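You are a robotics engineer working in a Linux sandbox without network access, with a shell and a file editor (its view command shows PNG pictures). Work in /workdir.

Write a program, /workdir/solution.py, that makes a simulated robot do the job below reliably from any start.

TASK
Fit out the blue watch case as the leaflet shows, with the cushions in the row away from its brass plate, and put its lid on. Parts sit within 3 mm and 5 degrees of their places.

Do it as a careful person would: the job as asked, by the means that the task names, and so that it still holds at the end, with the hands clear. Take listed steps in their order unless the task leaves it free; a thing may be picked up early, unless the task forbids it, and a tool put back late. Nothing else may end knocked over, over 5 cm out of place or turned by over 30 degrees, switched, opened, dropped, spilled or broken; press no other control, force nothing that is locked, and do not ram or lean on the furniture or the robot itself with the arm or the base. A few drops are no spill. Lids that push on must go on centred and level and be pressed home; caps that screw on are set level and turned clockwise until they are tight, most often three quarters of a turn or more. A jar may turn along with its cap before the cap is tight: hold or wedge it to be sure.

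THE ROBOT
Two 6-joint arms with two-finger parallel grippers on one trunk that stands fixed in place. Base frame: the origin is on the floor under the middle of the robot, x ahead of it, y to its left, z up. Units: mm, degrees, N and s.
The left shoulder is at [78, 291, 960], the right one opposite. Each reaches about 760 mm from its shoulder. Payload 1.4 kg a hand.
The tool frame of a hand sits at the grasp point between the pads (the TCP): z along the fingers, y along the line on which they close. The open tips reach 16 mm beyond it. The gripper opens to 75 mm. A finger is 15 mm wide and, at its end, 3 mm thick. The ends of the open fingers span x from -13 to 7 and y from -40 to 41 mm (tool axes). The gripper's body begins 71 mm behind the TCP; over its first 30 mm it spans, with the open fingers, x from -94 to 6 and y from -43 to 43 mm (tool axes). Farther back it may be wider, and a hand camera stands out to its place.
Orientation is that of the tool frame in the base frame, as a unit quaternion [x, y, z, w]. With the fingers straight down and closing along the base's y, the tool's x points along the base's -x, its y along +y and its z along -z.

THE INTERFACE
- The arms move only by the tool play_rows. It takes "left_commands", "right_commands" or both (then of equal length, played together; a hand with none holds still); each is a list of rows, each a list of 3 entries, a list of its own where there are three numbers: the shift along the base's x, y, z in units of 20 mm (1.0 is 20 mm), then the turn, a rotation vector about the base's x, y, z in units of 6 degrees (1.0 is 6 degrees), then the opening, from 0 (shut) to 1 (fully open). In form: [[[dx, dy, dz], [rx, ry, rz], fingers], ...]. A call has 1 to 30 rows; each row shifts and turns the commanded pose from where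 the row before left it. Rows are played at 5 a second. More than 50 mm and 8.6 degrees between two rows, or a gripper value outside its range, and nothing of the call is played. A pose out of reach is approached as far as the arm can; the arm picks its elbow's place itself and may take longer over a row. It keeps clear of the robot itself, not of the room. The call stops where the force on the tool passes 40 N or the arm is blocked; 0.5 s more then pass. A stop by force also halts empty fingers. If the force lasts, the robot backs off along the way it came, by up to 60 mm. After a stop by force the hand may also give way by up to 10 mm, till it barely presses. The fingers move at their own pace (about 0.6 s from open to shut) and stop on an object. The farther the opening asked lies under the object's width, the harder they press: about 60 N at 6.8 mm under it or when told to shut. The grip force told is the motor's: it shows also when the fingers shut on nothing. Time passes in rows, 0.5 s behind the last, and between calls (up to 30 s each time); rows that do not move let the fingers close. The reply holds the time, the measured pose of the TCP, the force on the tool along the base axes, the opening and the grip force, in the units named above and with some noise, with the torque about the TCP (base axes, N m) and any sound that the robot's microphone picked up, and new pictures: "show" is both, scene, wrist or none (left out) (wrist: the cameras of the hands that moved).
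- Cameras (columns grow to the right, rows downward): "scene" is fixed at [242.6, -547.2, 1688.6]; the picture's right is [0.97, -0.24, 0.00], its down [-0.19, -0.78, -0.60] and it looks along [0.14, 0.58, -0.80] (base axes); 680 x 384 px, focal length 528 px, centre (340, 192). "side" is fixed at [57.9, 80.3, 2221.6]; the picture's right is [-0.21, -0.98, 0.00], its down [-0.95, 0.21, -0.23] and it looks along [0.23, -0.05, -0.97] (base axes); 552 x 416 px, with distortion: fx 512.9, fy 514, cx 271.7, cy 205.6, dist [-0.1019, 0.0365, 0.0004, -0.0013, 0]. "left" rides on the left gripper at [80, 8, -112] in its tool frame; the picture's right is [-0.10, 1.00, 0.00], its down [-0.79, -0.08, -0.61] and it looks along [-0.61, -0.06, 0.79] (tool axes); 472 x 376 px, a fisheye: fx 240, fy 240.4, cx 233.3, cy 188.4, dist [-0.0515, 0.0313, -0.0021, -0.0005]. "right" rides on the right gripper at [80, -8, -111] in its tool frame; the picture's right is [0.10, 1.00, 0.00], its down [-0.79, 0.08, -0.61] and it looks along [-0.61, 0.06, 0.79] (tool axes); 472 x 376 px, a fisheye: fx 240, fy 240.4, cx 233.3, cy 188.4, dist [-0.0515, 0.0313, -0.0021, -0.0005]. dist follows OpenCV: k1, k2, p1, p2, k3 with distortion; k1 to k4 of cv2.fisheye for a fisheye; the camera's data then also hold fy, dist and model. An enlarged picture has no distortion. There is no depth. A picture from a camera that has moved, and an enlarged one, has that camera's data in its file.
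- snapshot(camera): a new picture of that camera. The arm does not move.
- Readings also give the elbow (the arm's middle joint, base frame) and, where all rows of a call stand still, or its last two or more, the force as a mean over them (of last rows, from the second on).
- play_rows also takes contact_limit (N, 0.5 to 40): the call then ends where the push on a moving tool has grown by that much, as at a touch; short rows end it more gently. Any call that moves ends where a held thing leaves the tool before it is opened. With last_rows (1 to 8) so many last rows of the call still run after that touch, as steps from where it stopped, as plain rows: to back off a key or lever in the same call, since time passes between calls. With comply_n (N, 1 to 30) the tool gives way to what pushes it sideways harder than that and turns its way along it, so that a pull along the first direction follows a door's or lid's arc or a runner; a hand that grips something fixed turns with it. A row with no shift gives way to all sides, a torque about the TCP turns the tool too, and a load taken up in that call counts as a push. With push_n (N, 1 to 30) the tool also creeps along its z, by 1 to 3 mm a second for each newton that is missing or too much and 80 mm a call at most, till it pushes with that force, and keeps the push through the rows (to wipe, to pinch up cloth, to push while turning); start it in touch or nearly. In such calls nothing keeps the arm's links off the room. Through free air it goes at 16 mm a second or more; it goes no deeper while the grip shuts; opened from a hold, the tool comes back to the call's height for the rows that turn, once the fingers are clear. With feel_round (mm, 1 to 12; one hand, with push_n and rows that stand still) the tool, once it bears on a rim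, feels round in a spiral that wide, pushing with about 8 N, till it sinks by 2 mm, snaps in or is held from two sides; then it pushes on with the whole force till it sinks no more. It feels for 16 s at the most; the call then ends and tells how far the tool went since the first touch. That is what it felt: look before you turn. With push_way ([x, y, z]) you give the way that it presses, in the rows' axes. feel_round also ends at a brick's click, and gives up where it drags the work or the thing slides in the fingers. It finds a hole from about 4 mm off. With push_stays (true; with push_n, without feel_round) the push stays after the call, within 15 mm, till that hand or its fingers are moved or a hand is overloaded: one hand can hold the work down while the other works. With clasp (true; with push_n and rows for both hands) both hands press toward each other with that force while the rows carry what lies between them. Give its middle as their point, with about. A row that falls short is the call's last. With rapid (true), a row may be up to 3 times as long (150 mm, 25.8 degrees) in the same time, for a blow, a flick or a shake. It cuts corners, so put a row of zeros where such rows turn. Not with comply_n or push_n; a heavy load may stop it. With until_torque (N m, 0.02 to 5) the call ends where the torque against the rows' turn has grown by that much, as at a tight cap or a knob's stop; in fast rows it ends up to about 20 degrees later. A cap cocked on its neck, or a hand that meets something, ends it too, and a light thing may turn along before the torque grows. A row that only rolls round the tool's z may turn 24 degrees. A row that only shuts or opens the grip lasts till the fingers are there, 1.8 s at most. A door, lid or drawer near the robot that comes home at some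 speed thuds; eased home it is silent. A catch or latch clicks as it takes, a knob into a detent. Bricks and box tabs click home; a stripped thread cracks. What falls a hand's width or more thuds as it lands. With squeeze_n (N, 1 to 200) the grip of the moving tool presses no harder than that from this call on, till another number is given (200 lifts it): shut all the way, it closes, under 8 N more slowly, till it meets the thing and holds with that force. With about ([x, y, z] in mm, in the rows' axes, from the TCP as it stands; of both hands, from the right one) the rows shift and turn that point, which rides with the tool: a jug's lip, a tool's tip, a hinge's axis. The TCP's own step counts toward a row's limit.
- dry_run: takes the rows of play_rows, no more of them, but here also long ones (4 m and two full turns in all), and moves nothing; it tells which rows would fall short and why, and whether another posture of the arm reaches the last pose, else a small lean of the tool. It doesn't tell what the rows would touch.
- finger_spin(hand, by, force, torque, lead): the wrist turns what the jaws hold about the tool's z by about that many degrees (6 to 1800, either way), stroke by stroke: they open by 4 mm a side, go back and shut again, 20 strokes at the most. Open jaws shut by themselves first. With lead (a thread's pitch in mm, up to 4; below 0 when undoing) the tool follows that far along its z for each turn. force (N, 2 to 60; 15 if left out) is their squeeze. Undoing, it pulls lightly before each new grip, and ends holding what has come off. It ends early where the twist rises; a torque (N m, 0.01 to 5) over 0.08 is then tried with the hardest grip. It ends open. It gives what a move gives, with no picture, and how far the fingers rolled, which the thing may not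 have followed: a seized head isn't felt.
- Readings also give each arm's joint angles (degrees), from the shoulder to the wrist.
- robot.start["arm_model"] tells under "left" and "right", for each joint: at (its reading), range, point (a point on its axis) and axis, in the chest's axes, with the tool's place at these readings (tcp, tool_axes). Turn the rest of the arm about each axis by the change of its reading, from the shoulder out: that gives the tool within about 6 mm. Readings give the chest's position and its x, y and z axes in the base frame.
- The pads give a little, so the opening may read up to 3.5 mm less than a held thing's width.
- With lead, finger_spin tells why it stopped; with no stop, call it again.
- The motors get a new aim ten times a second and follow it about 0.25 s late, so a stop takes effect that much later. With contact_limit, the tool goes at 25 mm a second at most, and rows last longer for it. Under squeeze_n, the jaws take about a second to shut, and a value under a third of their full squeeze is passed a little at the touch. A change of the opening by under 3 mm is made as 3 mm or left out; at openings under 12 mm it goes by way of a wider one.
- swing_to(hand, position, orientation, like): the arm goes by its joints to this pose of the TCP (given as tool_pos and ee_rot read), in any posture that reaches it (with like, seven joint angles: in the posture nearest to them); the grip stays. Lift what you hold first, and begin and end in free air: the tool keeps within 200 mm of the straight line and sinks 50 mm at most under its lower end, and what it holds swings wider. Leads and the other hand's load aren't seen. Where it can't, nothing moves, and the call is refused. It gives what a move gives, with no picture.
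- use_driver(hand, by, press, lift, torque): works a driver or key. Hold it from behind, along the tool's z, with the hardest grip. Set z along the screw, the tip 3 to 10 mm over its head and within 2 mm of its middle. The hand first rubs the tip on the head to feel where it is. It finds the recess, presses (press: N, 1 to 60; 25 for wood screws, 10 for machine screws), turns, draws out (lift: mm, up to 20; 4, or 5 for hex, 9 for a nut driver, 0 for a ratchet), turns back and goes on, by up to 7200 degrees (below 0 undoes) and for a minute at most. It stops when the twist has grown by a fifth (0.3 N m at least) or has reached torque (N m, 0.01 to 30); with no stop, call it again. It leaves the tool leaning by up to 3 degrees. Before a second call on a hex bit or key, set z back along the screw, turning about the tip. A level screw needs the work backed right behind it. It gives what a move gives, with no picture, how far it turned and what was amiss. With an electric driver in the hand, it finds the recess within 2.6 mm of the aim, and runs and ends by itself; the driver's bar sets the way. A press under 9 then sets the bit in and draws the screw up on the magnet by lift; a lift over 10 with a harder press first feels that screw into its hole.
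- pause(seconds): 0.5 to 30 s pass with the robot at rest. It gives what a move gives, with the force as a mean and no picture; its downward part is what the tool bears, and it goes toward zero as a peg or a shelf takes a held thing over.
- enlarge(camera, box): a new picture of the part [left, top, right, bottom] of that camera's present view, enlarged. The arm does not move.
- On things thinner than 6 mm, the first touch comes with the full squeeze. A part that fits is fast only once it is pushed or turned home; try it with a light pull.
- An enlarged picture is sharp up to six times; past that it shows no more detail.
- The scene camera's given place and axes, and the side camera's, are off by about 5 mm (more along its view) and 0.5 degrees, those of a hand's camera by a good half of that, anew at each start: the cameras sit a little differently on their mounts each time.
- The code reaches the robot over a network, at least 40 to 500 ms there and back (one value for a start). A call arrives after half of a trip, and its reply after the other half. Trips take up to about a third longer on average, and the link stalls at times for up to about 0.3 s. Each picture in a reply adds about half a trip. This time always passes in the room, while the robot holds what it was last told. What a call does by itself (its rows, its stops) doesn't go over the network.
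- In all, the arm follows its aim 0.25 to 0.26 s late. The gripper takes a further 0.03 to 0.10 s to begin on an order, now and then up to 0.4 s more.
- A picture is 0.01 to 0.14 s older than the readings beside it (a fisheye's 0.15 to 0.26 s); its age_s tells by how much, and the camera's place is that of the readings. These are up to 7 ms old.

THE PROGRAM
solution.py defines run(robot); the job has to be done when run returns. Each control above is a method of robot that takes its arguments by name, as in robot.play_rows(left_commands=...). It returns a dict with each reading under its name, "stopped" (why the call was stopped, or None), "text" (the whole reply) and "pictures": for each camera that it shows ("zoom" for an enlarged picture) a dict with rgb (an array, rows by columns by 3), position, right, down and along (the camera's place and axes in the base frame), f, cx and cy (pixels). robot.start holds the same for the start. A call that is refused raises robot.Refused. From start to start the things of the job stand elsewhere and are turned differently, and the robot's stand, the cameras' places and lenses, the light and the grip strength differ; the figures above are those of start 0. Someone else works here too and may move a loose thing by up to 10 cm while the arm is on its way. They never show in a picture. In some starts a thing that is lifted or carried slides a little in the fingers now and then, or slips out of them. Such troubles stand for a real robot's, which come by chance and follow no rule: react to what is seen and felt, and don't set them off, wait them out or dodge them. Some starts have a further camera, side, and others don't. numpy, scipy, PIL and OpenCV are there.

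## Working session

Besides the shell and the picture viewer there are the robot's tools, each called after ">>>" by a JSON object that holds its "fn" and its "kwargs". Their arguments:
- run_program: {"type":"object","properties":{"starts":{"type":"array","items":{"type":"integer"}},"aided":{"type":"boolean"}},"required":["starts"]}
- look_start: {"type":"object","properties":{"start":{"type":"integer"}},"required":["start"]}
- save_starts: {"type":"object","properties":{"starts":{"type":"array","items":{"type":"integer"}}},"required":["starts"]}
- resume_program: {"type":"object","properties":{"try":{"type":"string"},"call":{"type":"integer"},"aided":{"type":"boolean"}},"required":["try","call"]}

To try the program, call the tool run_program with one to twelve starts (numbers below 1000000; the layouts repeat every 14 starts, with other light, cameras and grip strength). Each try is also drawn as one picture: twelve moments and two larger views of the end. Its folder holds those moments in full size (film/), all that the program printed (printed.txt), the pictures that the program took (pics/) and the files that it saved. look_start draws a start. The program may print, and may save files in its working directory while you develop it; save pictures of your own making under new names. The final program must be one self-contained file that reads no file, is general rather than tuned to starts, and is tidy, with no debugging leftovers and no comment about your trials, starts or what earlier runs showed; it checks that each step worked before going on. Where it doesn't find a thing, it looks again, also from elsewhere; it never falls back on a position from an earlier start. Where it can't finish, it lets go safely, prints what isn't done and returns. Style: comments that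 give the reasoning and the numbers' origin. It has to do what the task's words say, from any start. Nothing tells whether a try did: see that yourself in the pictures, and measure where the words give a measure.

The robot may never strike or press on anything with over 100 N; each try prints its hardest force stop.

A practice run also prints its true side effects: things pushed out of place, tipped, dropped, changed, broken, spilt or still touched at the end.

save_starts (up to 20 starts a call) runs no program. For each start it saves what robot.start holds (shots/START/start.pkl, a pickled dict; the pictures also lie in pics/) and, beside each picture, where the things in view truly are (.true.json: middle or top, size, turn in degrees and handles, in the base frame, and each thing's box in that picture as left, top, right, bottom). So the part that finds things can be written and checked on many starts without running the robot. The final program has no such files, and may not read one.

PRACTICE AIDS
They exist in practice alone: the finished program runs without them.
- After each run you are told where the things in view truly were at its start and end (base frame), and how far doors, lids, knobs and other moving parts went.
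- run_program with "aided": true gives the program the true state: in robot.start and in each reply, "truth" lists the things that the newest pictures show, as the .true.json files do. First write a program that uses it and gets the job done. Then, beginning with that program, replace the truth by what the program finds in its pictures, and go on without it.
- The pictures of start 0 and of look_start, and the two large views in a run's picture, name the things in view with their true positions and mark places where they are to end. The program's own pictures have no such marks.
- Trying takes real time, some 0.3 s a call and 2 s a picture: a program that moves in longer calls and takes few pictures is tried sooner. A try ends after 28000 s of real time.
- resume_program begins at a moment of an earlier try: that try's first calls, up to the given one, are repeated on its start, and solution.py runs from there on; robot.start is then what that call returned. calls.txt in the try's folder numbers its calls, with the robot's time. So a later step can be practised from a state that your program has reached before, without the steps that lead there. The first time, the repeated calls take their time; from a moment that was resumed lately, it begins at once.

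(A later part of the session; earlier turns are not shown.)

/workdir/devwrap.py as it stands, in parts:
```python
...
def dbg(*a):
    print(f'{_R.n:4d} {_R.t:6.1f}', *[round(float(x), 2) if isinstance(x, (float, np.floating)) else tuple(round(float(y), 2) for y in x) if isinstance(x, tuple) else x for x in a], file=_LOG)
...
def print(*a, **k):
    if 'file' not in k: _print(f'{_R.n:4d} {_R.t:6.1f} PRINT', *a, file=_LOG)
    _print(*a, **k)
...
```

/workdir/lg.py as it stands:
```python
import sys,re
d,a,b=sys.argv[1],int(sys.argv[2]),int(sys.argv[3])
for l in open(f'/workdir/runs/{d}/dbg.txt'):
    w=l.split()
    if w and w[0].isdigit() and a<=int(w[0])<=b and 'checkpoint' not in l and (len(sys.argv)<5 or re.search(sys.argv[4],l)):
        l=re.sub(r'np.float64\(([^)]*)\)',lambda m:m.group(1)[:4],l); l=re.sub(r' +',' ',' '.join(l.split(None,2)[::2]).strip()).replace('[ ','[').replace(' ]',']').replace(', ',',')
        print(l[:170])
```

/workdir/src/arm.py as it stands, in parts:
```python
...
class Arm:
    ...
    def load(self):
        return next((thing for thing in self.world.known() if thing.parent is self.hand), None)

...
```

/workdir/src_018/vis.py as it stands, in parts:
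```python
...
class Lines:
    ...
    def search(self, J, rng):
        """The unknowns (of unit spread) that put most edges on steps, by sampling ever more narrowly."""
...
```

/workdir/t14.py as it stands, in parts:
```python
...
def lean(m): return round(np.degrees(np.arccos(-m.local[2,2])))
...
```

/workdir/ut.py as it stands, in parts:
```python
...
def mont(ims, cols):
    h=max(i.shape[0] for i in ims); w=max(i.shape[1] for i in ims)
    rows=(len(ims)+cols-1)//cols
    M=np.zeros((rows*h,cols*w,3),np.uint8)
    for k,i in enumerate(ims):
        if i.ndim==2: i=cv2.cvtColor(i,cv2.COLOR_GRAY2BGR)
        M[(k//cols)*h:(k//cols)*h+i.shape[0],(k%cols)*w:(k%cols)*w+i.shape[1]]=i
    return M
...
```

View /workdir/v/m1.png

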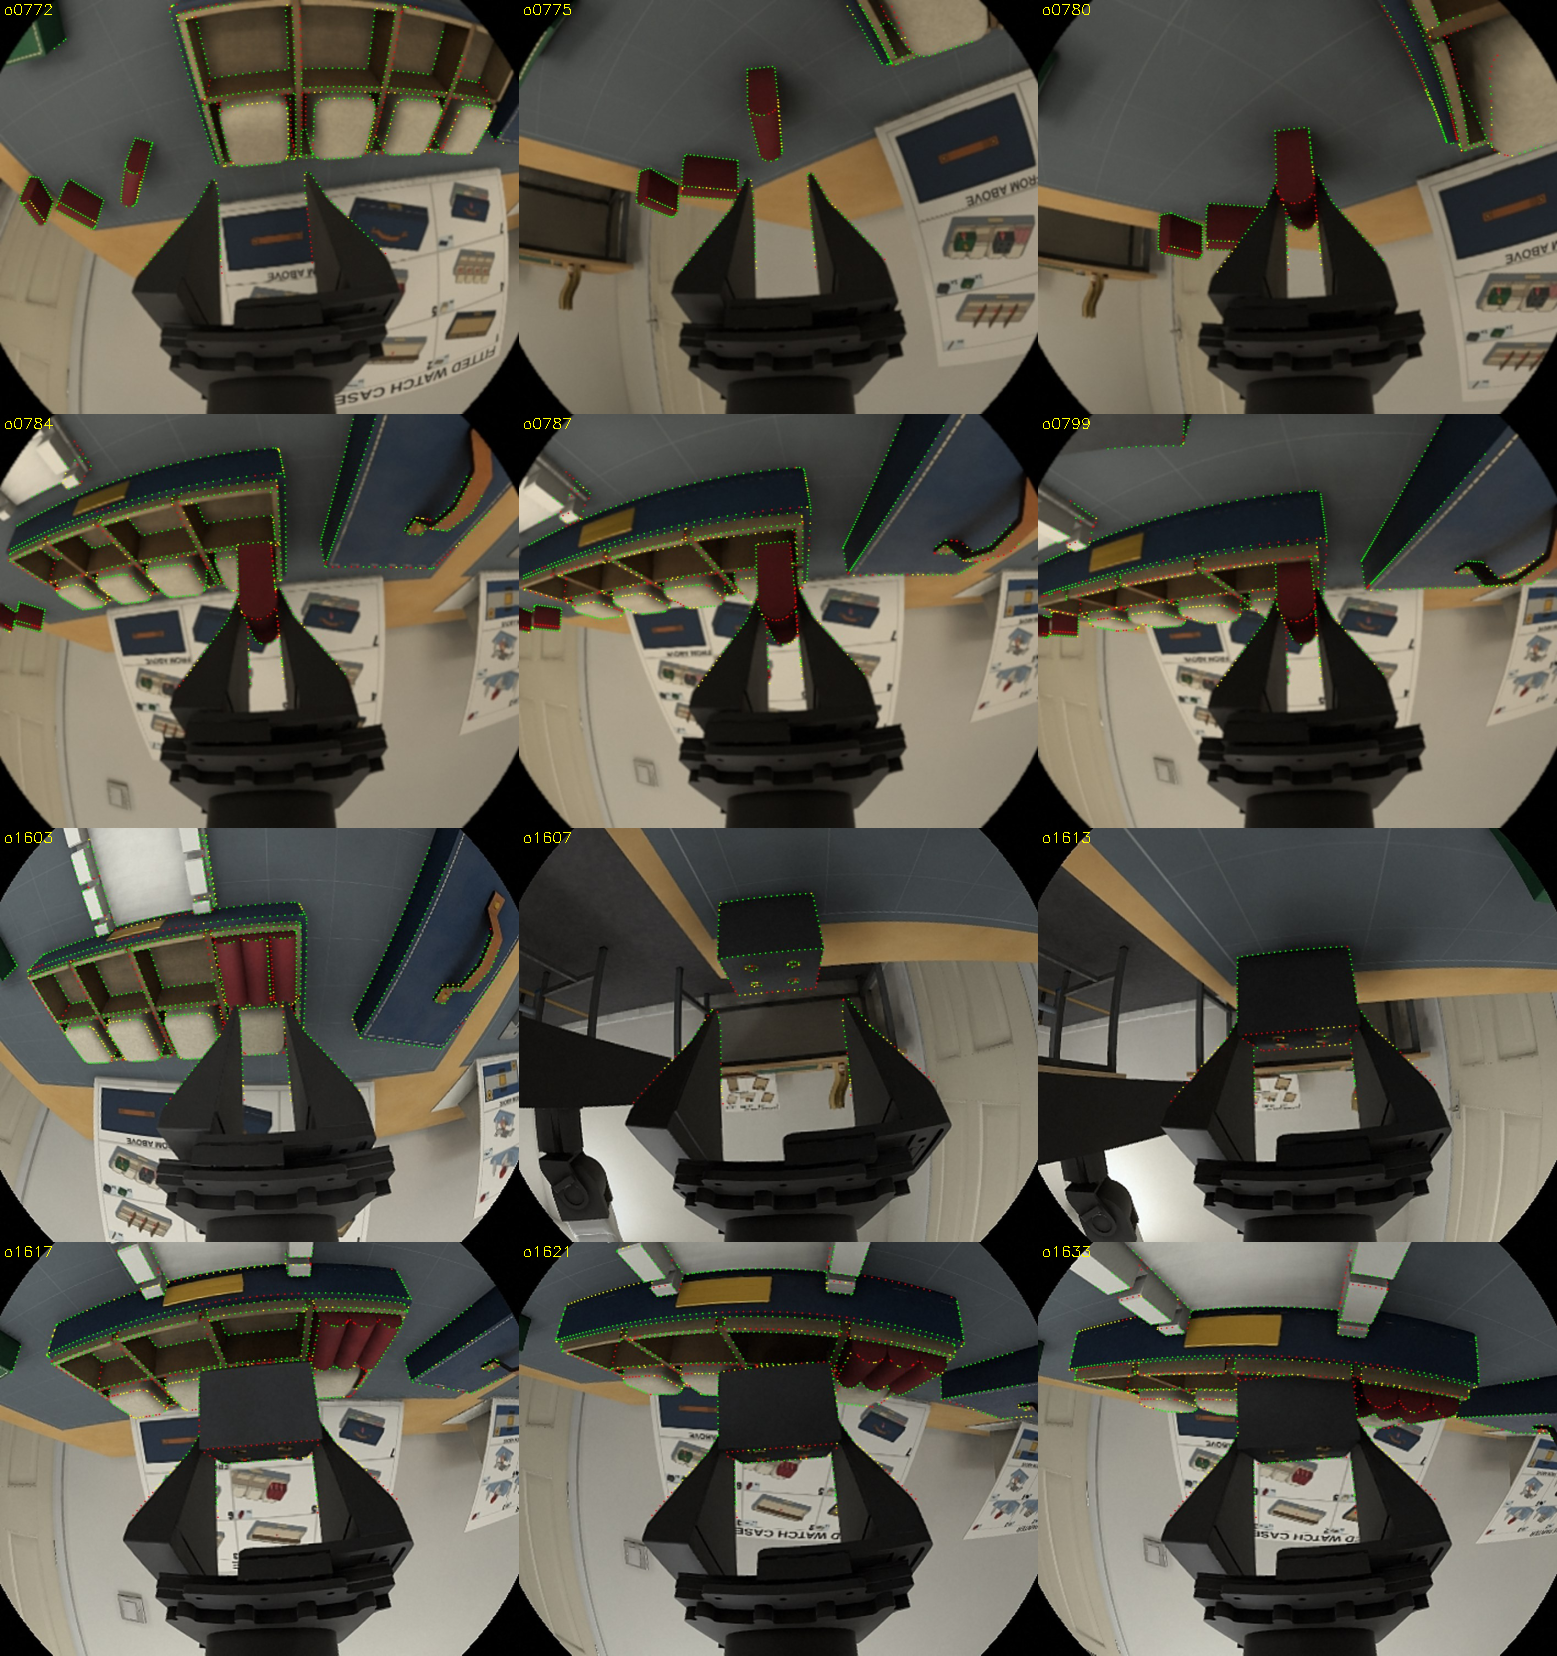

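```bash
cd /workdir; cat > t24.py <<'EOF'
import pickle,re,sys,numpy as np
np.set_printoptions(precision=1,suppress=True,linewidth=200)
for d in sys.argv[1:]:
    C={c[0]:c for c in pickle.load(open(f'runs/{d}/calls.pkl','rb'))}
    for l in open(f'runs/{d}/dbg.txt'):
        w=l.split()
        if 'MOVE' in l: m=re.search(r'MOVE (.*) (left|right) lean (\d+)',l); kind,side,lean=m.groups()
        if 'grip error' in l: n=int(w[0]); ge=np.array(l[l.index('[')+1:l.index(']')].split(),float)
        if 'in hand' in l:
            ih=np.array(l[l.index('[')+1:l.index(']')].split(),float); n2=int(w[0])
            p=[np.array(C[k][3][side+'_tool_pos']) for k in (n,n+1,n2-1)]
            print(n,kind[:7].ljust(7),side[0],lean.rjust(2),'err',ge[:3],'close',p[1]-p[0],'settle',p[2]-p[1],'inhand',ih[[0,2,4]])
EOF
python3 t24.py 019_start3 019_start11 | cut -c1-140
```

```text
33 case    l 10 err [ 1.  -0.7 -0. ] close [-1.4  0.3 -1.6] settle [0. 0. 0.] inhand [-0.6 -2.4 -0.1]
46 long di l 10 err [ 0.8 -0.2  0.2] close [-0.6 -0.7 -1. ] settle [ 0.   0.8 -0.2] inhand [ 0.7 -1.3  0. ]
97 long di l 10 err [ 0.5 -0.2  0.1] close [-1.4  0.1 -0.8] settle [0. 0. 0.] inhand [-1.4 -0.2  0.3]
294 long di l  0 err [ 0.9 -0.3  2. ] close [-1.3  1.  -0.4] settle [-0.4 -0.4 -0.3] inhand [-1.4  1.3  0. ]
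341 short d l 20 err [ 0.5 -0.7  0.7] close [-0.1  0.2 -1. ] settle [-0.1 -0.1  0. ] inhand [ 1.  -1.1  0.2]
485 short d l 28 err [ 0.2 -0.9  0.1] close [ 0.3 -0.5  0. ] settle [0.  0.1 0. ] inhand [ 1.7 -1.4  0.1]
530 short d l 28 err [-0.5 -0.5 -0.2] close [ 0.   0.3 -0.4] settle [0. 0. 0.] inhand [-0.5 -0.6 -0.1]
575 cushion l 28 err [ 1.3 -1.1  2.2] close [-0.6  0.6 -2.8] settle [0. 0. 0.] inhand [ 0.3 -1.6  0.3]
610 cushion r 10 err [ 0.3  0.  -0.4] close [-0.8 -1.6 -2.4] settle [0. 0. 0.] inhand [-2.2 -2.8 -0.1]
629 cushion l 20 err [ 0.9 -0.2  2.5] close [-1.   0.  -4.1] settle [ 0.  -0.2  0.3] inhand [-1.8 -0.8 -0.5]
666 cushion r 48 err [ 1.3 -0.3  1.3] close [ 0.7 -0.1 -1.8] settle [0. 0. 0.] inhand [ 0.4 -3.6 -0.3]
685 cushion l 20 err [ 0.2 -0.4  0. ] close [ 0.5  0.  -0.6] settle [0. 0. 0.] inhand [ 0.6 -0.6 -0. ]
722 cushion r 54 err [ 1.1 -0.3 -0.1] close [-0.2 -1.6 -3.1] settle [0.  0.1 0.2] inhand [-2.5 -2.2 -1. ]
742 cushion l 20 err [0.2 0.2 1.2] close [ 0.7  0.3 -2.5] settle [0. 0. 0.] inhand [ 0.5 -1.1  0.1]
777 roll    l 35 err [ 0.8 -0.5 -0.9] close [-0.1  1.  -3.4] settle [0. 0. 0.] inhand [-1.7 -4.6 -0.1]
1013 roll    r 20 err [1.4 0.  1.5] close [-1.1 -0.5 -3.8] settle [0. 0. 0.] inhand [-1.1 -2.9  0.2]
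1032 roll    l 10 err [-1.1  0.2 -0.9] close [ 0.   0.9 -2.1] settle [0. 0. 0.] inhand [ 0.8 -3.8 -0.1]
1072 roll    r 28 err [0.3 1.4 4.5] close [ 0.6 -0.3 -0.4] settle [ 0.1 -0.1  0. ] inhand [3.8 2.  0.7]
1091 roll    l 10 err [0.  0.1 0.3] close [-1.1  0.9 -3.2] settle [ 0.  -0.1  0. ] inhand [-2.  -3.2 -0.4]
1132 roll    l 35 err [-1.2 -0.1 -0.5] close [ 2.5 -0.3 -0.1] settle [0.  0.  0.1] inhand [ 0.7 -1.4  0.7]
1242 pad     l 10 err [ 0.2  0.8 -0.6] close [-0.8  0.3 -1.4] settle [0. 0. 0.] inhand [-1.1 -1.8 -0.2]
1284 coffer  l 10 err [ 1.3 -0.8  3.8] close [-0.5 -0.3 -3.1] settle [0. 0. 0.] inhand [-0.2  0.8 -0.8]
1329 lid     l 10 err [-0.9 -0.1 -0.5] close [ 0.   0.2 -0.5] settle [0. 0. 0.] inhand [-1.1 -0.9 -0.2]
40 case    r 28 err [-0.3  2.3  0.2] close [ 0.3  0.  -1.5] settle [0. 0. 0.] inhand [-0.3 -1.9 -0.3]
53 case    r 20 err [2.  2.  1.6] close [-0.6 -0.9 -3.4] settle [0. 0. 0.] inhand [ 0.7 -2.   0.1]
67 long di r 35 err [-2.2  1.4 -0.3] close [ 0.1 -0.1 -0.3] settle [0. 0. 0.] inhand [-1.8 -0.1 -0.1]
113 short d l 48 err [ 1.4 -0.4 -0.8] close [-0.3  0.7 -0.6] settle [0. 0. 0.] inhand [-0.3 -2.5  0.7]
179 short d l 35 err [ 0.4 -1.1  0.8] close [ 0.1  0.3 -0.1] settle [0. 0. 0.] inhand [1.4 0.8 0.4]
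244 short d l 28 err [-0.8  0.4 -0.1] close [ 1.1  0.5 -0.3] settle [ 0.   0.  -0.1] inhand [ 2.6 -1.7  0.3]
289 cushion r 10 err [-0.2  0.2  0.4] close [-2.6 -0.2 -4.8] settle [0.  0.1 0. ] inhand [-4.  -4.  -0.4]
309 cushion l 48 err [-0.5  0.5 -0.2] close [-0.6  0.  -1.5] settle [0. 0. 0.] inhand [-3.1  0.3 -0. ]
344 cushion r 10 err [ 1.2 -0.9  1. ] close [-0.8  0.6 -2.9] settle [0.  0.1 0.1] inhand [-0.5 -1.8  0.1]
363 cushion l 42 err [-0.3  1.6 -0.4] close [-0.1  0.3 -2.7] settle [0.  0.  0.1] inhand [-3.4 -2.  -0.2]
399 cushion r 28 err [2.3 1.8 1.6] close [-1.4 -1.2 -4.2] settle [0.  0.  0.1] inhand [-3.4 -1.5 -0.1]
418 cushion l 42 err [ 0.4  0.2 -0.5] close [-0.5  0.9 -3.6] settle [0. 0. 0.] inhand [-4.8 -2.3 -0.2]
452 cushion r 42 err [ 1.  -0.4  1.1] close [ 0.9  0.  -1.4] settle [ 0.  -0.9  0. ] inhand [ 0.9 -0.5  0.1]
472 cushion r 35 err [ 0.  -0.6  0.5] close [-0.7 -0.4 -2.5] settle [0. 0. 0.] inhand [-2.2  0.6 -0.5]
508 roll    l 35 err [-2.1  0.4  0.5] close [ 1.5  1.7 -3.1] settle [-0.9 -0.7  0.1] inhand [-2.2 -2.5  0.2]
548 roll    l 35 err [ 1.1 -2.   2.6] close [-0.9  0.6 -2.9] settle [0. 0. 0.] inhand [-0.4 -1.7  0.5]
589 roll    l 35 err [-0.4 -0.8 -1.1] close [-0.9  0.1 -0.7] settle [0. 0. 0.] inhand [-0.7 -2.9  0.6]
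749 roll    l 35 err [-1.3 -0.1  0.2] close [ 0.   0.2 -1. ] settle [0.  0.1 0. ] inhand [-1.3 -1.8  0.5]
846 roll    l 28 err [ 0.4 -0.2  0.2] close [-0.3 -0.2 -0.8] settle [0. 0. 0.] inhand [-0.3 -1.3  0.1]
885 pad     l 28 err [-0.5 -0.9 -0.9] close [-0.2  0.  -1.7] settle [0. 0. 0.] inhand [-1.2 -2.7  0.1]
926 coffer  l 28 err [ 0.  -0.8  0.6] close [-0.5 -0.3 -0.3] settle [0. 0. 0.] inhand [ 0.5 -0.7  0.1]
952 coffer  l 28 err [ 0.   0.3 -0.2] close [ 0.5 -0.8 -0.3] settle [0. 0. 0.] inhand [-0.5 -0.8  0. ]
```

```bash
cd /workdir; ls runs/019_start3/o00[4-9]*.jpg; python3 lg.py 019_start3 41 92 'held|refit|sink|seated|level|dip|gap'; cat ut.py; python3 - <<'EOF'
import cv2,numpy as np,glob
fs=sorted(glob.glob('runs/019_start3/o00[89]*.jpg'))[:2]+['runs/019_start6/'+f for f in ('o0065.jpg','o0069.jpg')]
import os; fs=[f for f in fs if os.path.exists(f)]; print(fs)
ims=[cv2.imread(f)[0:480,100:850] for f in fs]
cv2.imwrite('v/m1.png',np.vstack([np.hstack(ims[:2]),np.hstack((ims[2:]*2)[:2])]))
EOF
```

```text
runs/019_start3/o0041.jpg
runs/019_start3/o0044.jpg
runs/019_start3/o0050.jpg
runs/019_start3/o0054.jpg
runs/019_start3/o0057.jpg
runs/019_start3/o0069.jpg
runs/019_start3/o0088.jpg
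runs/019_start3/o0091.jpg
runs/019_start3/o0095.jpg
50 gap 3.2 4 in hand [0.7 0.1 -1.3 -0.4 0. -0.1]
54 held [-0.2 0. 0.2 -0. 0. -0.1] (0.93,85.96) gap 3.2
57 held [-0.1 0. 0.2 -0. -0. -0.] (0.91,86.61) gap 3.2
66 dip True 23.25 [0. 0.] 0
69 held [-0.1 0. 0.1 -0.1 -0. 0.] (0.88,88.63) gap 3.2
76 level True 23.62 [0.5 0.] 2.5
83 sink 0.0 6.27 [-0.4 0.2 1. 0.1 -0.4 -0.1]
88 refit long divider 0 0.44 (0.69,164.3) [-0.1 2.8 -0.6 -1.9 0.3 -0.2]
88 seated long divider [-0.2 3.1 -1.7 -2. 0.2 -0.2] 0.44 73.73
91 refit long divider 0 0.58 (0.56,78.43) [-1.1 -0.2 -0.2 -0.3 0. 0.]
91 seated long divider [1.9 2.9 -5.9 -2. -0.2 -0.2] 0.58 78.19
import numpy as np, cv2
def mont(ims, cols):
    h=max(i.shape[0] for i in ims); w=max(i.shape[1] for i in ims)
    rows=(len(ims)+cols-1)//cols
    M=np.zeros((rows*h,cols*w,3),np.uint8)
    for k,i in enumerate(ims):
        if i.ndim==2: i=cv2.cvtColor(i,cv2.COLOR_GRAY2BGR)
        M[(k//cols)*h:(k//cols)*h+i.shape[0],(k%cols)*w:(k%cols)*w+i.shape[1]]=i
    return M
if __name__=='__main__':
    import sys
    out,cols,scale=sys.argv[1],int(sys.argv[2]),float(sys.argv[3])
    ims=[]
    for f in sys.argv[4:]:
        im=cv2.resize(cv2.imread(f),None,fx=scale,fy=scale,interpolation=cv2.INTER_CUBIC if scale>1 else cv2.INTER_AREA)
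        cv2.putText(im,f.split('/')[-1][:-4],(3,14),0,0.5,(0,255,255),1)
        ims.append(im)
    cv2.imwrite(out,mont(ims,cols))
['runs/019_start3/o0088.jpg', 'runs/019_start3/o0091.jpg', 'runs/019_start6/o0069.jpg']
```

View /workdir/v/m1.png

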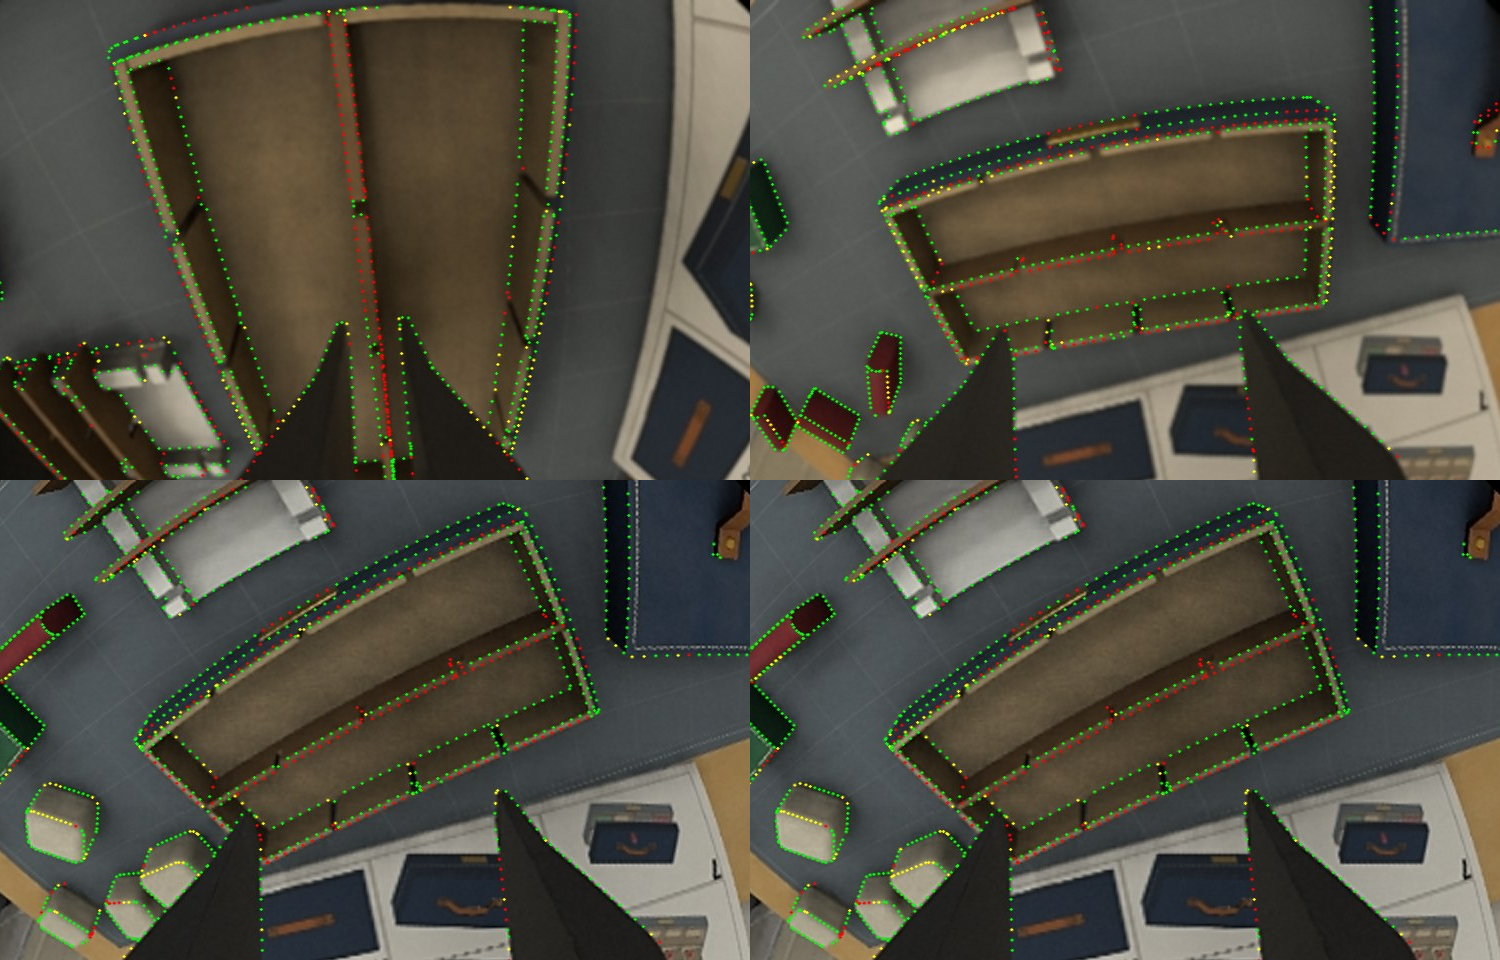

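```bash
cd /workdir; ls runs/019_start6/pics | head -3; ls runs/019_start6/pics | wc -l; python3 - <<'EOF'
import cv2,numpy as np,glob
from ut import mont
ims=[]
for f in ['019_start6/o1607','019_start6/o1613','019_start6/o1617','019_start6/o1633','019_start1/o0669','019_start1/o0673']:
    im=cv2.imread(f'runs/{f}.jpg')[90:450,310:670].astype(float)
    im=np.clip(255*(im/140)**0.7,0,255).astype(np.uint8); im=cv2.resize(im,None,fx=1.45,fy=1.45,interpolation=cv2.INTER_CUBIC); cv2.putText(im,f,(3,14),0,0.5,(0,255,255),1); ims.append(im)
cv2.imwrite('v/m1.png',mont(ims,3))
EOF
```

```text
000_left.json
000_left.png
000_right.json
848
```

View /workdir/v/m1.png

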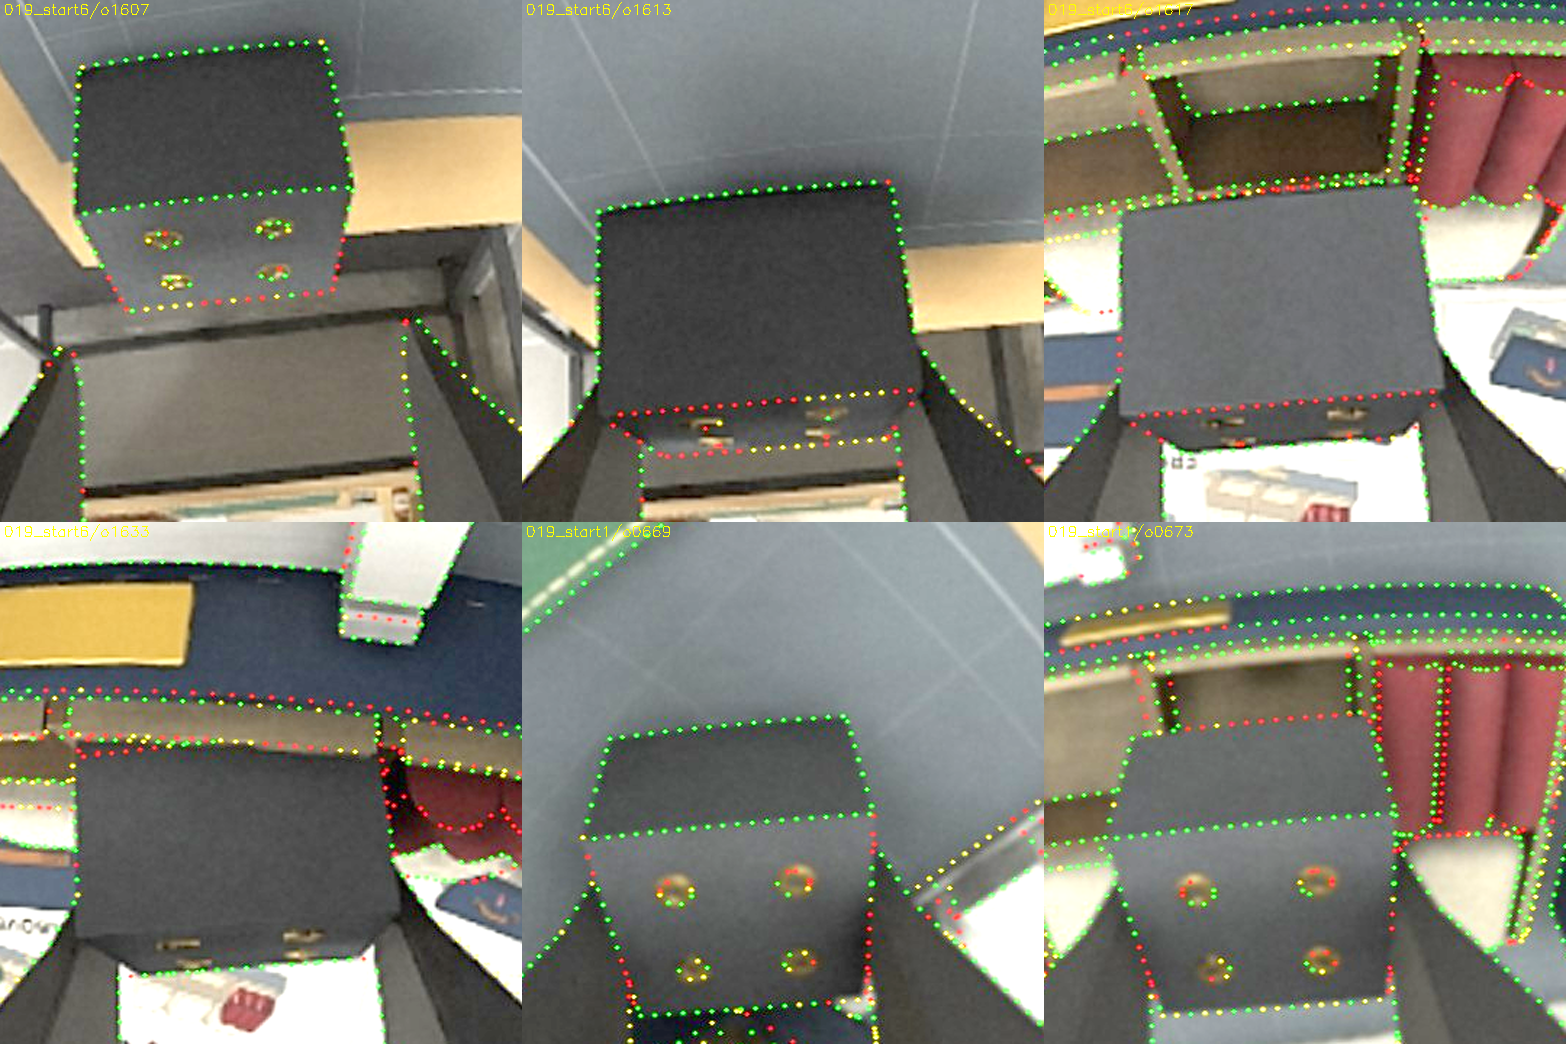

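```bash
cd /workdir; cat > held.py <<'EOF'
import re,sys,numpy as np
for d in sys.argv[1:]:
    out='## '+d; k=0
    for l in open(f'runs/{d}/dbg.txt'):
        w=l.split()
        if 'MOVE' in l: m=re.search(r'MOVE (.*) (left|right) lean (\d+)',l); out+=f'\n{w[0]} {m.group(1)[:5]} L{m.group(3)}:'; k=0
        if ' held ' in l and '[' in l:
            k+=1
            if k>6: continue
            t=np.array(l[l.index('[')+1:l.index(']')].split(),float); s=re.search(r'\(([\d.]+), ([\d.]+)\)',l)
            out+=f' {round(float(s.group(1))*100)}'+(f'({t[0]:.1f},{t[2]:.1f},{t[4]:.1f})' if abs(t).max()>0.7 else '')
    print(out)
EOF
python3 held.py 019_start11; python3 held.py 019_start3 019_start1 019_start6 | grep '('; grep -B3 -A8 'left the tool' runs/019_start11/dbg.txt | cut -c1-150 | head -16
```

```text
## 019_start11
34 case L28:
48 case L20:
62 long  L35: 72 74 56
107 short L48: 86 84 86 84 87
173 short L35: 79 80 68 67 75
239 short L28: 71 86 96
283 cushi L10: 70(-0.3,0.1,-1.0)
302 cushi L48: 75(-0.6,-0.0,1.3) 79 70(0.4,-0.8,-0.1)
338 cushi L10: 68(-0.2,-0.7,-0.9)
357 cushi L42: 83(-0.5,0.3,1.3) 83 77
393 cushi L28: 52
412 cushi L42: 76 87 81(0.6,-0.3,-0.9)
446 cushi L42: 68(-0.8,0.8,0.6)
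467 cushi L35: 85(-0.7,2.6,3.6) 84 78(0.6,-0.1,-1.5)
502 roll L35: 73(0.8,-1.2,1.1) 76(1.0,-1.2,0.5) 70
543 roll L35: 85(5.3,1.5,4.1) 76 66
584 roll L35: 73(2.3,-3.3,1.9) 56 56 58 52 57
744 roll L35: 43(1.0,0.1,0.0) 32 36(-0.8,-0.3,-1.0) 39 65(7.2,1.9,7.0) 70
841 roll L28: 50 54(0.4,-0.8,0.9) 41
879 pad L28: 59 59 62
921 coffe L28:
946 coffe L28: 91(0.0,-0.1,1.2) 84 76
569 cushi L28: 63 53 75(1.2,-0.6,-0.9)
604 cushi L10: 78(-0.4,-0.2,-1.1)
623 cushi L20: 74(-1.3,0.3,1.6) 57 67(0.8,-0.3,-0.9)
660 cushi L48: 72(-0.8,-0.7,1.8)
772 roll L35: 70(0.1,-0.6,0.9) 61(0.8,-1.2,0.6) 65(0.6,-0.9,0.7) 67 56 75
1007 roll L20: 76(0.2,-0.7,0.9)
1066 roll L28: 76(-0.0,-0.9,1.3)
1085 roll L10: 74(0.8,1.7,-0.2) 77 77(0.9,-0.6,0.5)
1127 roll L35: 65(0.6,-0.7,1.1) 45(0.6,-0.8,0.4) 49(0.2,-0.9,1.4) 61 53(-0.0,-0.7,1.2) 61(0.6,-0.2,-0.8)
1278 coffe L10: 80 82 90(0.9,-0.2,0.9)
239 cushi L20: 67 57 67(0.7,-0.1,-0.8)
285 cushi L10: 75(-1.8,1.5,-3.2)
304 cushi L20: 67 60 62(0.4,-0.3,-1.5)
414 cushi L54: 71 75 79(0.8,-0.3,-0.0)
449 roll L35: 72 74(0.4,-0.1,0.8) 72
588 roll L48: 85(-0.6,-0.4,1.4)
661 pad L10: 68 62(-0.6,-0.4,-0.9) 73(0.9,0.6,1.2)
1159 cushi L28: 68(-1.6,0.7,2.3)
1178 cushi L20: 61 59 67(0.2,-0.0,-1.0)
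1214 cushi L35: 69(-0.6,-0.8,2.1)
1233 cushi L28: 82(-0.4,0.7,0.9) 72 75(0.3,-0.2,-1.1)
1269 cushi L35: 85(-1.5,0.9,1.9) 86 81(0.4,-0.7,-1.6)
1305 roll L10: 84 82 88(0.9,-0.8,0.4)
1368 roll L35: 78(3.3,-4.9,3.4) 78 67 76 79 70(-0.1,-0.5,0.8)
1487 roll L28: 75(1.4,-1.4,0.3) 74(-0.0,-0.5,1.3) 67(0.9,-0.8,0.0)
1603 pad L42: 51(0.5,-0.2,0.8) 62(0.3,-1.1,1.7) 74(-0.4,-3.3,6.1) 61 77 62
2020 pad L10: 81 81 81(0.9,-0.2,0.8)
2963 coffe L10: 95 95 92(0.8,-0.6,0.5)
 921 1557.4 === MOVE coffer left lean 28 seat 12 cost 2.65 from [297.5 -94.8 739.4] to [ 90. -30.   6.] wall 2711
 926 1566.7 grip error [ 0.  -0.8  0.6 -0.   0.1 -0.1]
 929 1569.7 gap 54.2 55 in hand [ 0.5 -0.  -0.7 -0.1  0.1 -0.3]
 931 1575.8 STOPPED stopped in row 9 (left hand): the held thing left the tool; the commanded pose is now the measured one
 931 1575.8 PRINT Setback: stopped in row 9 (left hand): the held thing left the tool; the commanded pose is now the measured one.
 931 1575.8 checkpoint 
 933 1578.1 PRINT The coffer has slipped out of the hand.
 946 1600.7 === MOVE coffer left lean 28 seat 12 cost 2.65 from [389.1 -80.5 740. ] to [ 90. -30.   6.] wall 2768
 952 1614.7 grip error [ 0.   0.3 -0.2  0.1  0.1  0.2]
 955 1617.9 gap 54.2 55 in hand [-0.5  0.1 -0.8 -0.3  0.  -0.1]
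 960 1625.0   held [ 0.  -0.1 -0.1 -0.   1.2 -0. ] (0.91, 99.36) gap 54.2
 963 1629.7   held [-0.  -0.1 -0.   0.1 -0.2 -0.1] (0.84, 99.93) gap 54.2
 964 1631.9     step (45.07, -3.0, 1.0) h 45.1 63.1 R 0.5 [0.41, 0.0, -0.01] low [ 0.5 -0.4] high [ 0.7 -0.5]
```

```bash
cd /workdir; cat replay.py; cat src/vis.py; ls runs/019_start3/pics | sed -n '9,14p'; ls runs/019_start3 | grep -v '^o\|^ck'
```

```text
"""Replays a recorded try through its own solution.py (or another), with hooks."""
import sys,os,pickle,glob,json,types,copy,cv2,numpy as np
class Fake:
    Refused=RuntimeError
    def __init__(s,d):
        s.C=pickle.load(open(d+'/calls.pkl','rb')); s.i=0
        s.pics=[f for f in sorted(glob.glob(d+'/pics/*.png'),key=lambda f:int(os.path.basename(f).split('_')[0])) if not os.path.basename(f).startswith('000')]
        st=int(d.split('start')[-1]); f=f'/workdir/shots/{st}/start.pkl'
        s.start=pickle.load(open(f if os.path.exists(f) else f'/workdir/shots/{st%14}/start.pkl','rb'))
        if os.path.exists(d+'/start.pkl'): s.start=pickle.load(open(d+'/start.pkl','rb'))
    def __getattr__(s,name):
        def call(**kw):
            if s.i>=len(s.C): raise SystemExit
            n,nm,k,r=s.C[s.i]; s.i+=1
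            if nm!=name: print('diverged at',n,nm,name); raise SystemExit
            r=dict(r)
            if name=='snapshot':
                f=s.pics.pop(0); j=json.load(open(f[:-4]+'.json')); j['rgb']=cv2.imread(f)[...,::-1].copy(); r['pictures']={kw['camera']:j}
            return r
        return call
def module(path):
    os.makedirs('/tmp/rp%d'%os.getpid(),exist_ok=True); os.chdir('/tmp/rp%d'%os.getpid())
    m=types.ModuleType('sol'); sys.modules['sol']=m; exec(compile(open(path).read(),path,'exec'),m.__dict__); m.dbg_look=lambda *a:None
    return m
from shapes import *
# ------------------------------------------------------------------------------------------------
# Seeing: the edges of the shapes are matched to colour steps in a hand camera's picture
# ------------------------------------------------------------------------------------------------

# Colours are compared as logarithms, so that exposure and colour cast drop out of a step. The
# features are brightness and two hues; hue counts for more, as shadows change brightness.
TO_FEATURES = np.array([[1 / 3, 1 / 3, 1 / 3], [1.2, 0, -1.2], [-1.0, 2.0, -1.0]], np.float32).T
LIT = 0.3       # faces whose normal points up by more than this count as level
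DARK = 12.0     # added before the logarithm, or the grain would swamp the hue of dark pixels


def features(rgb):
    return np.log(np.asarray(rgb, np.float32) + DARK) @ TO_FEATURES


def expected_colour(paint, normals):
    """The light comes from above: upright faces are less than half as bright as level ones."""
    shade = np.where(normals[:, 2] > LIT, 1.0, 0.46)
    return features(np.array(list(COLOURS.values()))[paint] * shade[:, None])


def sample(image, uv):
    uv = np.asarray(uv, np.float32)
    return cv2.remap(image, uv[..., 0], uv[..., 1], cv2.INTER_LINEAR, borderMode=cv2.BORDER_REPLICATE)


def camera_pose(data):
    axes = np.array([data['right'], data['down'], data['along']]).T
    return pose(data['position'], Rotation.from_matrix(axes).as_matrix())


class Picture:
    """A fisheye picture, and the hand whose camera took it."""

    def __init__(self, data, hand):
        self.hand = hand
        self.rgb = np.asarray(data['rgb'], np.float32)
        self.size = np.array(self.rgb.shape[1::-1])
        self.focal = np.array([data['f'], data['fy']])
        self.middle = np.array([data['cx'], data['cy']]) - 0.5      # counted from the first pixel's middle
        self.lens = np.r_[data['dist'][::-1], 1]

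    @property
    def camera(self):
        return self.hand.T @ self.hand.mount

    def pixels(self, points):
        """Where points of the base frame show, and whether they are in the picture at all."""
        local = apply(inv(self.camera), points)
        off = norm(local[..., :2]) + 1e-9
        angle = np.arctan2(off, local[..., 2])
        uv = self.middle + self.focal * local[..., :2] * (angle * np.polyval(self.lens, angle ** 2) / off)[..., None]
        in_circle = angle < 1.0     # the lens's image circle ends at about 60 degrees
        return uv, in_circle & (uv > 3).all(-1) & (uv < self.size - 4).all(-1)

    def rays(self, uv):
        xy = (uv - self.middle) / self.focal
        angle = radius = norm(xy) + 1e-9
        for _ in range(6):
            angle = radius / np.polyval(self.lens, angle ** 2)
        return np.c_[xy * (np.sin(angle) / radius)[:, None], np.cos(angle)] @ self.camera[:3, :3].T


def cast(eye, rays, bodies):
    """What each ray meets first: how far off, which body (-1 for none), its paint and its normal."""
    depth = (TABLE_Z + MAT - 0.01 - eye[2]) / np.minimum(rays[:, 2], -1e-3)
    owner, paint, normal = np.full(len(rays), -1), np.zeros(len(rays), int), np.tile(UP, (len(rays), 1))
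    for index, body in enumerate(bodies):
        T = body.T
        origin, ways = apply(inv(T), eye), rays @ T[:3, :3]
        for solid in body.shape.solids:
            to = solid.centre - origin
            tangent = to @ to - solid.radius ** 2
            near = np.flatnonzero(ways @ to > (np.sqrt(tangent) if tangent > 0 else -np.inf))
            if not len(near):
                continue
            rate = ways[near] @ solid.planes[:, :3].T
            t = -(solid.planes[:, :3] @ origin + solid.planes[:, 3]) / np.where(abs(rate) < 1e-9, 1e-9, rate)
            entries = np.where(rate <= -1e-9, t, -np.inf)
            enter, leave = entries.max(1), np.where(rate > -1e-9, t, np.inf).min(1)
            hit = (enter < leave) & (enter > 0) & (enter < depth[near])
            found = near[hit]
            depth[found], owner[found], paint[found] = enter[hit], index, solid.paint
            normal[found] = solid.planes[entries[hit].argmax(1), :3] @ T[:3, :3].T
    return depth, owner, paint, normal


def edge_points(picture, body):
    """Points on those edges of a body that could show, with their directions and how crisp they are."""
    edges, T = body.shape.edges, body.T
    eye = apply(inv(T), picture.camera[:3, 3])
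    facing = np.einsum('ekj,ej->ek', edges[:, 2:], eye - edges[:, 0]) > 0
    outline = facing[:, 0] != facing[:, 1]
    crease = dot(edges[:, 2], edges[:, 3]) < 0.75
    lit = edges[:, 2:] @ T[2, :3] > LIT         # on a rounded face the light fades about here
    chosen = outline | facing.all(1) & (crease | (lit[:, 0] != lit[:, 1]))
    a, b = edges[chosen, 0], edges[chosen, 1]
    length = np.arccos(np.clip(dot(unit(a - eye), unit(b - eye)), -1, 1)) * picture.focal[0]
    ends = np.cumsum(length)
    at = np.arange(1.0, ends[-1], np.clip(ends[-1] / 80, 2.5, 5))       # every few pixels
    which = np.searchsorted(ends, at)
    X = b[which] + ((ends[which] - at) / length[which])[:, None] * (a - b)[which]
    return apply(T, X), unit(b - a)[which] @ T[:3, :3].T, np.where(outline | crease, 1, 0.3)[chosen][which]


class Lines:
    """Short search lines across the visible edges of the matched bodies."""

    def __init__(self, picture, bodies, matched):
        self.picture = picture
        parts = [edge_points(picture, body) for body in matched]
        owner = np.repeat([bodies.index(body) for body in matched], [len(part[0]) for part in parts])
        X, way, crisp = map(np.concatenate, zip(*parts))
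        X[:, 2] = np.where(abs(X[:, 2] - TABLE_Z) < MAT, TABLE_Z + MAT, X[:, 2])
        uv, inside = picture.pixels(X)
        owner, X, way, crisp, uv = (each[inside] for each in (owner, X, way, crisp, uv))
        slope = np.stack([picture.pixels(X + 0.05 * axis)[0] - uv for axis in np.eye(3)], 2) / 0.05
        along = unit(np.einsum('nij,nj->ni', slope, way))
        across = along[:, ::-1] * [1, -1]

        # Five rays for each point: is it hidden, what lies on its two sides, is another edge close by?
        eye, offsets = picture.camera[:3, 3], np.array([-2.4, -0.4, 0, 0.4, 2.4])
        spots = uv[:, None] + offsets[:, None] * across[:, None]
        depth, met, paint, normal = cast(eye, picture.rays(spots.reshape(-1, 2)), bodies)
        depth, met = depth.reshape(-1, 5), met.reshape(-1, 5)
        colour = expected_colour(paint, normal).reshape(-1, 5, 3)
        own = norm(colour[:, 3] - colour[:, 1])
        other = norm(colour[:, 0] - colour[:, 1]) + norm(colour[:, 4] - colour[:, 3])
        keep = ((depth[:, 2] > norm(X - eye) - 0.4) & (met[:, [1, 3]] == owner[:, None]).any(1)
                & (own > 0.12) & (norm(colour[:, 4] - colour[:, 0]) > 0.12))
        self.owner, self.X, self.uv = owner[keep], X[keep], uv[keep]
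        self.along, self.across = along[keep], across[keep]
        self.colour, self.bare = colour[keep][:, [0, 4]], met[keep][:, [0, 4]] < 0
        self.gradient = np.einsum('ni,nij->nj', across, slope)[keep]
        self.clean = (crisp * np.minimum(own / 0.5, 1) / (1 + (2.0 * other / (own + 0.1)) ** 2))[keep]

    def jacobian(self, T):
        """Pixels across each edge for a twist of its points about the origin of T."""
        return np.c_[self.gradient, np.cross(self.X - T[:3, 3], self.gradient) * np.pi / 180]

    def scan(self, reach):
        """Score each pixel along the lines: does the colour step there as it should at that edge?"""
        self.reach = int(reach) + 2
        steps = np.arange(-self.reach - 3, self.reach + 4.0)
        spots = self.uv[:, None] + steps[:, None] * self.across[:, None]
        rgb = np.mean([sample(self.picture.rgb, spots + k * self.along[:, None]) for k in (-1.6, -0.8, 0, 0.8, 1.6)], 0)
        step = gaussian_filter1d(features(rgb), 1.0, axis=1, order=1)[:, 3:-3] * 3.3
        size = norm(step)
        self.score = np.zeros(size.shape)
        for ground in ('mat', 'wood', 'paper'):     # what no shape covers is one of these
            sides = np.where(self.bare[..., None], features(COLOURS[ground]), self.colour)
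            wanted = sides[:, 1] - sides[:, 0]
            along = np.maximum(dot(step, unit(wanted)[:, None]), 0)
            full = np.clip(0.45 * norm(wanted), 0.12, 0.4)[:, None]
            self.score = np.maximum(self.score, along / (size + 0.02) * np.minimum(along / full, 1))
        # A step's place is taken from the plain pixel values, in which the blur is symmetric.
        # Where only the hue should step, shadows would mislead, so the hue alone counts.
        wanted = self.colour[:, 1] - self.colour[:, 0]
        hue = dot(gaussian_filter1d(features(rgb)[..., 1:], 1.0, axis=1, order=1), wanted[:, None, 1:])
        by_hue = (abs(wanted[:, :1]) < 0.2) & (norm(wanted[:, 1:])[:, None] > 0.25)
        plain = np.where(by_hue, abs(hue) * 100, norm(gaussian_filter1d(rgb, 0.8, axis=1, order=1)))
        left, mid, right = plain[:, 2:-4], plain[:, 3:-3], plain[:, 4:-2]
        self.peak = (mid > left) & (mid >= right)
        self.place = steps[3:-3] + np.clip(0.5 * (left - right) / np.minimum(left - 2 * mid + right, -1e-6), -0.5, 0.5)

    def nearest(self, shift, spread):
        """For each line the best step near the given shift: its place and its score."""
        worth = self.peak * self.score * np.exp(-0.5 * ((self.place - shift[:, None]) / spread) ** 2)
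        best, rows = worth.argmax(1), np.arange(len(worth))
        return self.place[rows, best], self.score[rows, best] * (worth[rows, best] > 0.02)

    def search(self, J, rng):
        """The unknowns (of unit spread) that put most edges on steps, by sampling ever more narrowly."""
        some = rng.permutation(len(J))[:300]
        score, J = self.score[some], J[some]
        mean = best = np.zeros(J.shape[1])
        cover, starts = np.eye(J.shape[1]) * 1.5, np.arange(len(J)) * score.shape[1]
        for _ in range(6):
            width = np.sqrt(np.mean(dot(J @ cover, J)))
            soft = gaussian_filter1d(score, np.clip(0.2 * width, 0.6, 3.0), axis=1, mode='constant')
            soft[:, [0, -1]] = 0
            soft /= max(np.percentile(soft.max(1), 80), 1e-3)
            trial = np.vstack([best, rng.multivariate_normal(mean, cover, 200 * J.shape[1])])
            index = np.clip(np.rint(trial @ J.T).astype(int) + self.reach, 0, score.shape[1] - 1)
            merit = soft.ravel()[index + starts].mean(1) - 0.004 * dot(trial, trial)
            elite = trial[np.argsort(-merit)[:25]]
            best, mean = elite[0], elite[:12].mean(0)
            cover = 1.3 * np.cov(elite.T) + 0.03 * cover
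        return best
003_left.json
003_left.png
007_left.json
007_left.png
012_right.json
012_right.png
calls.pkl
calls.txt
dbg.txt
film
film.png
pics
printed.txt
solution.py
start.pkl
```

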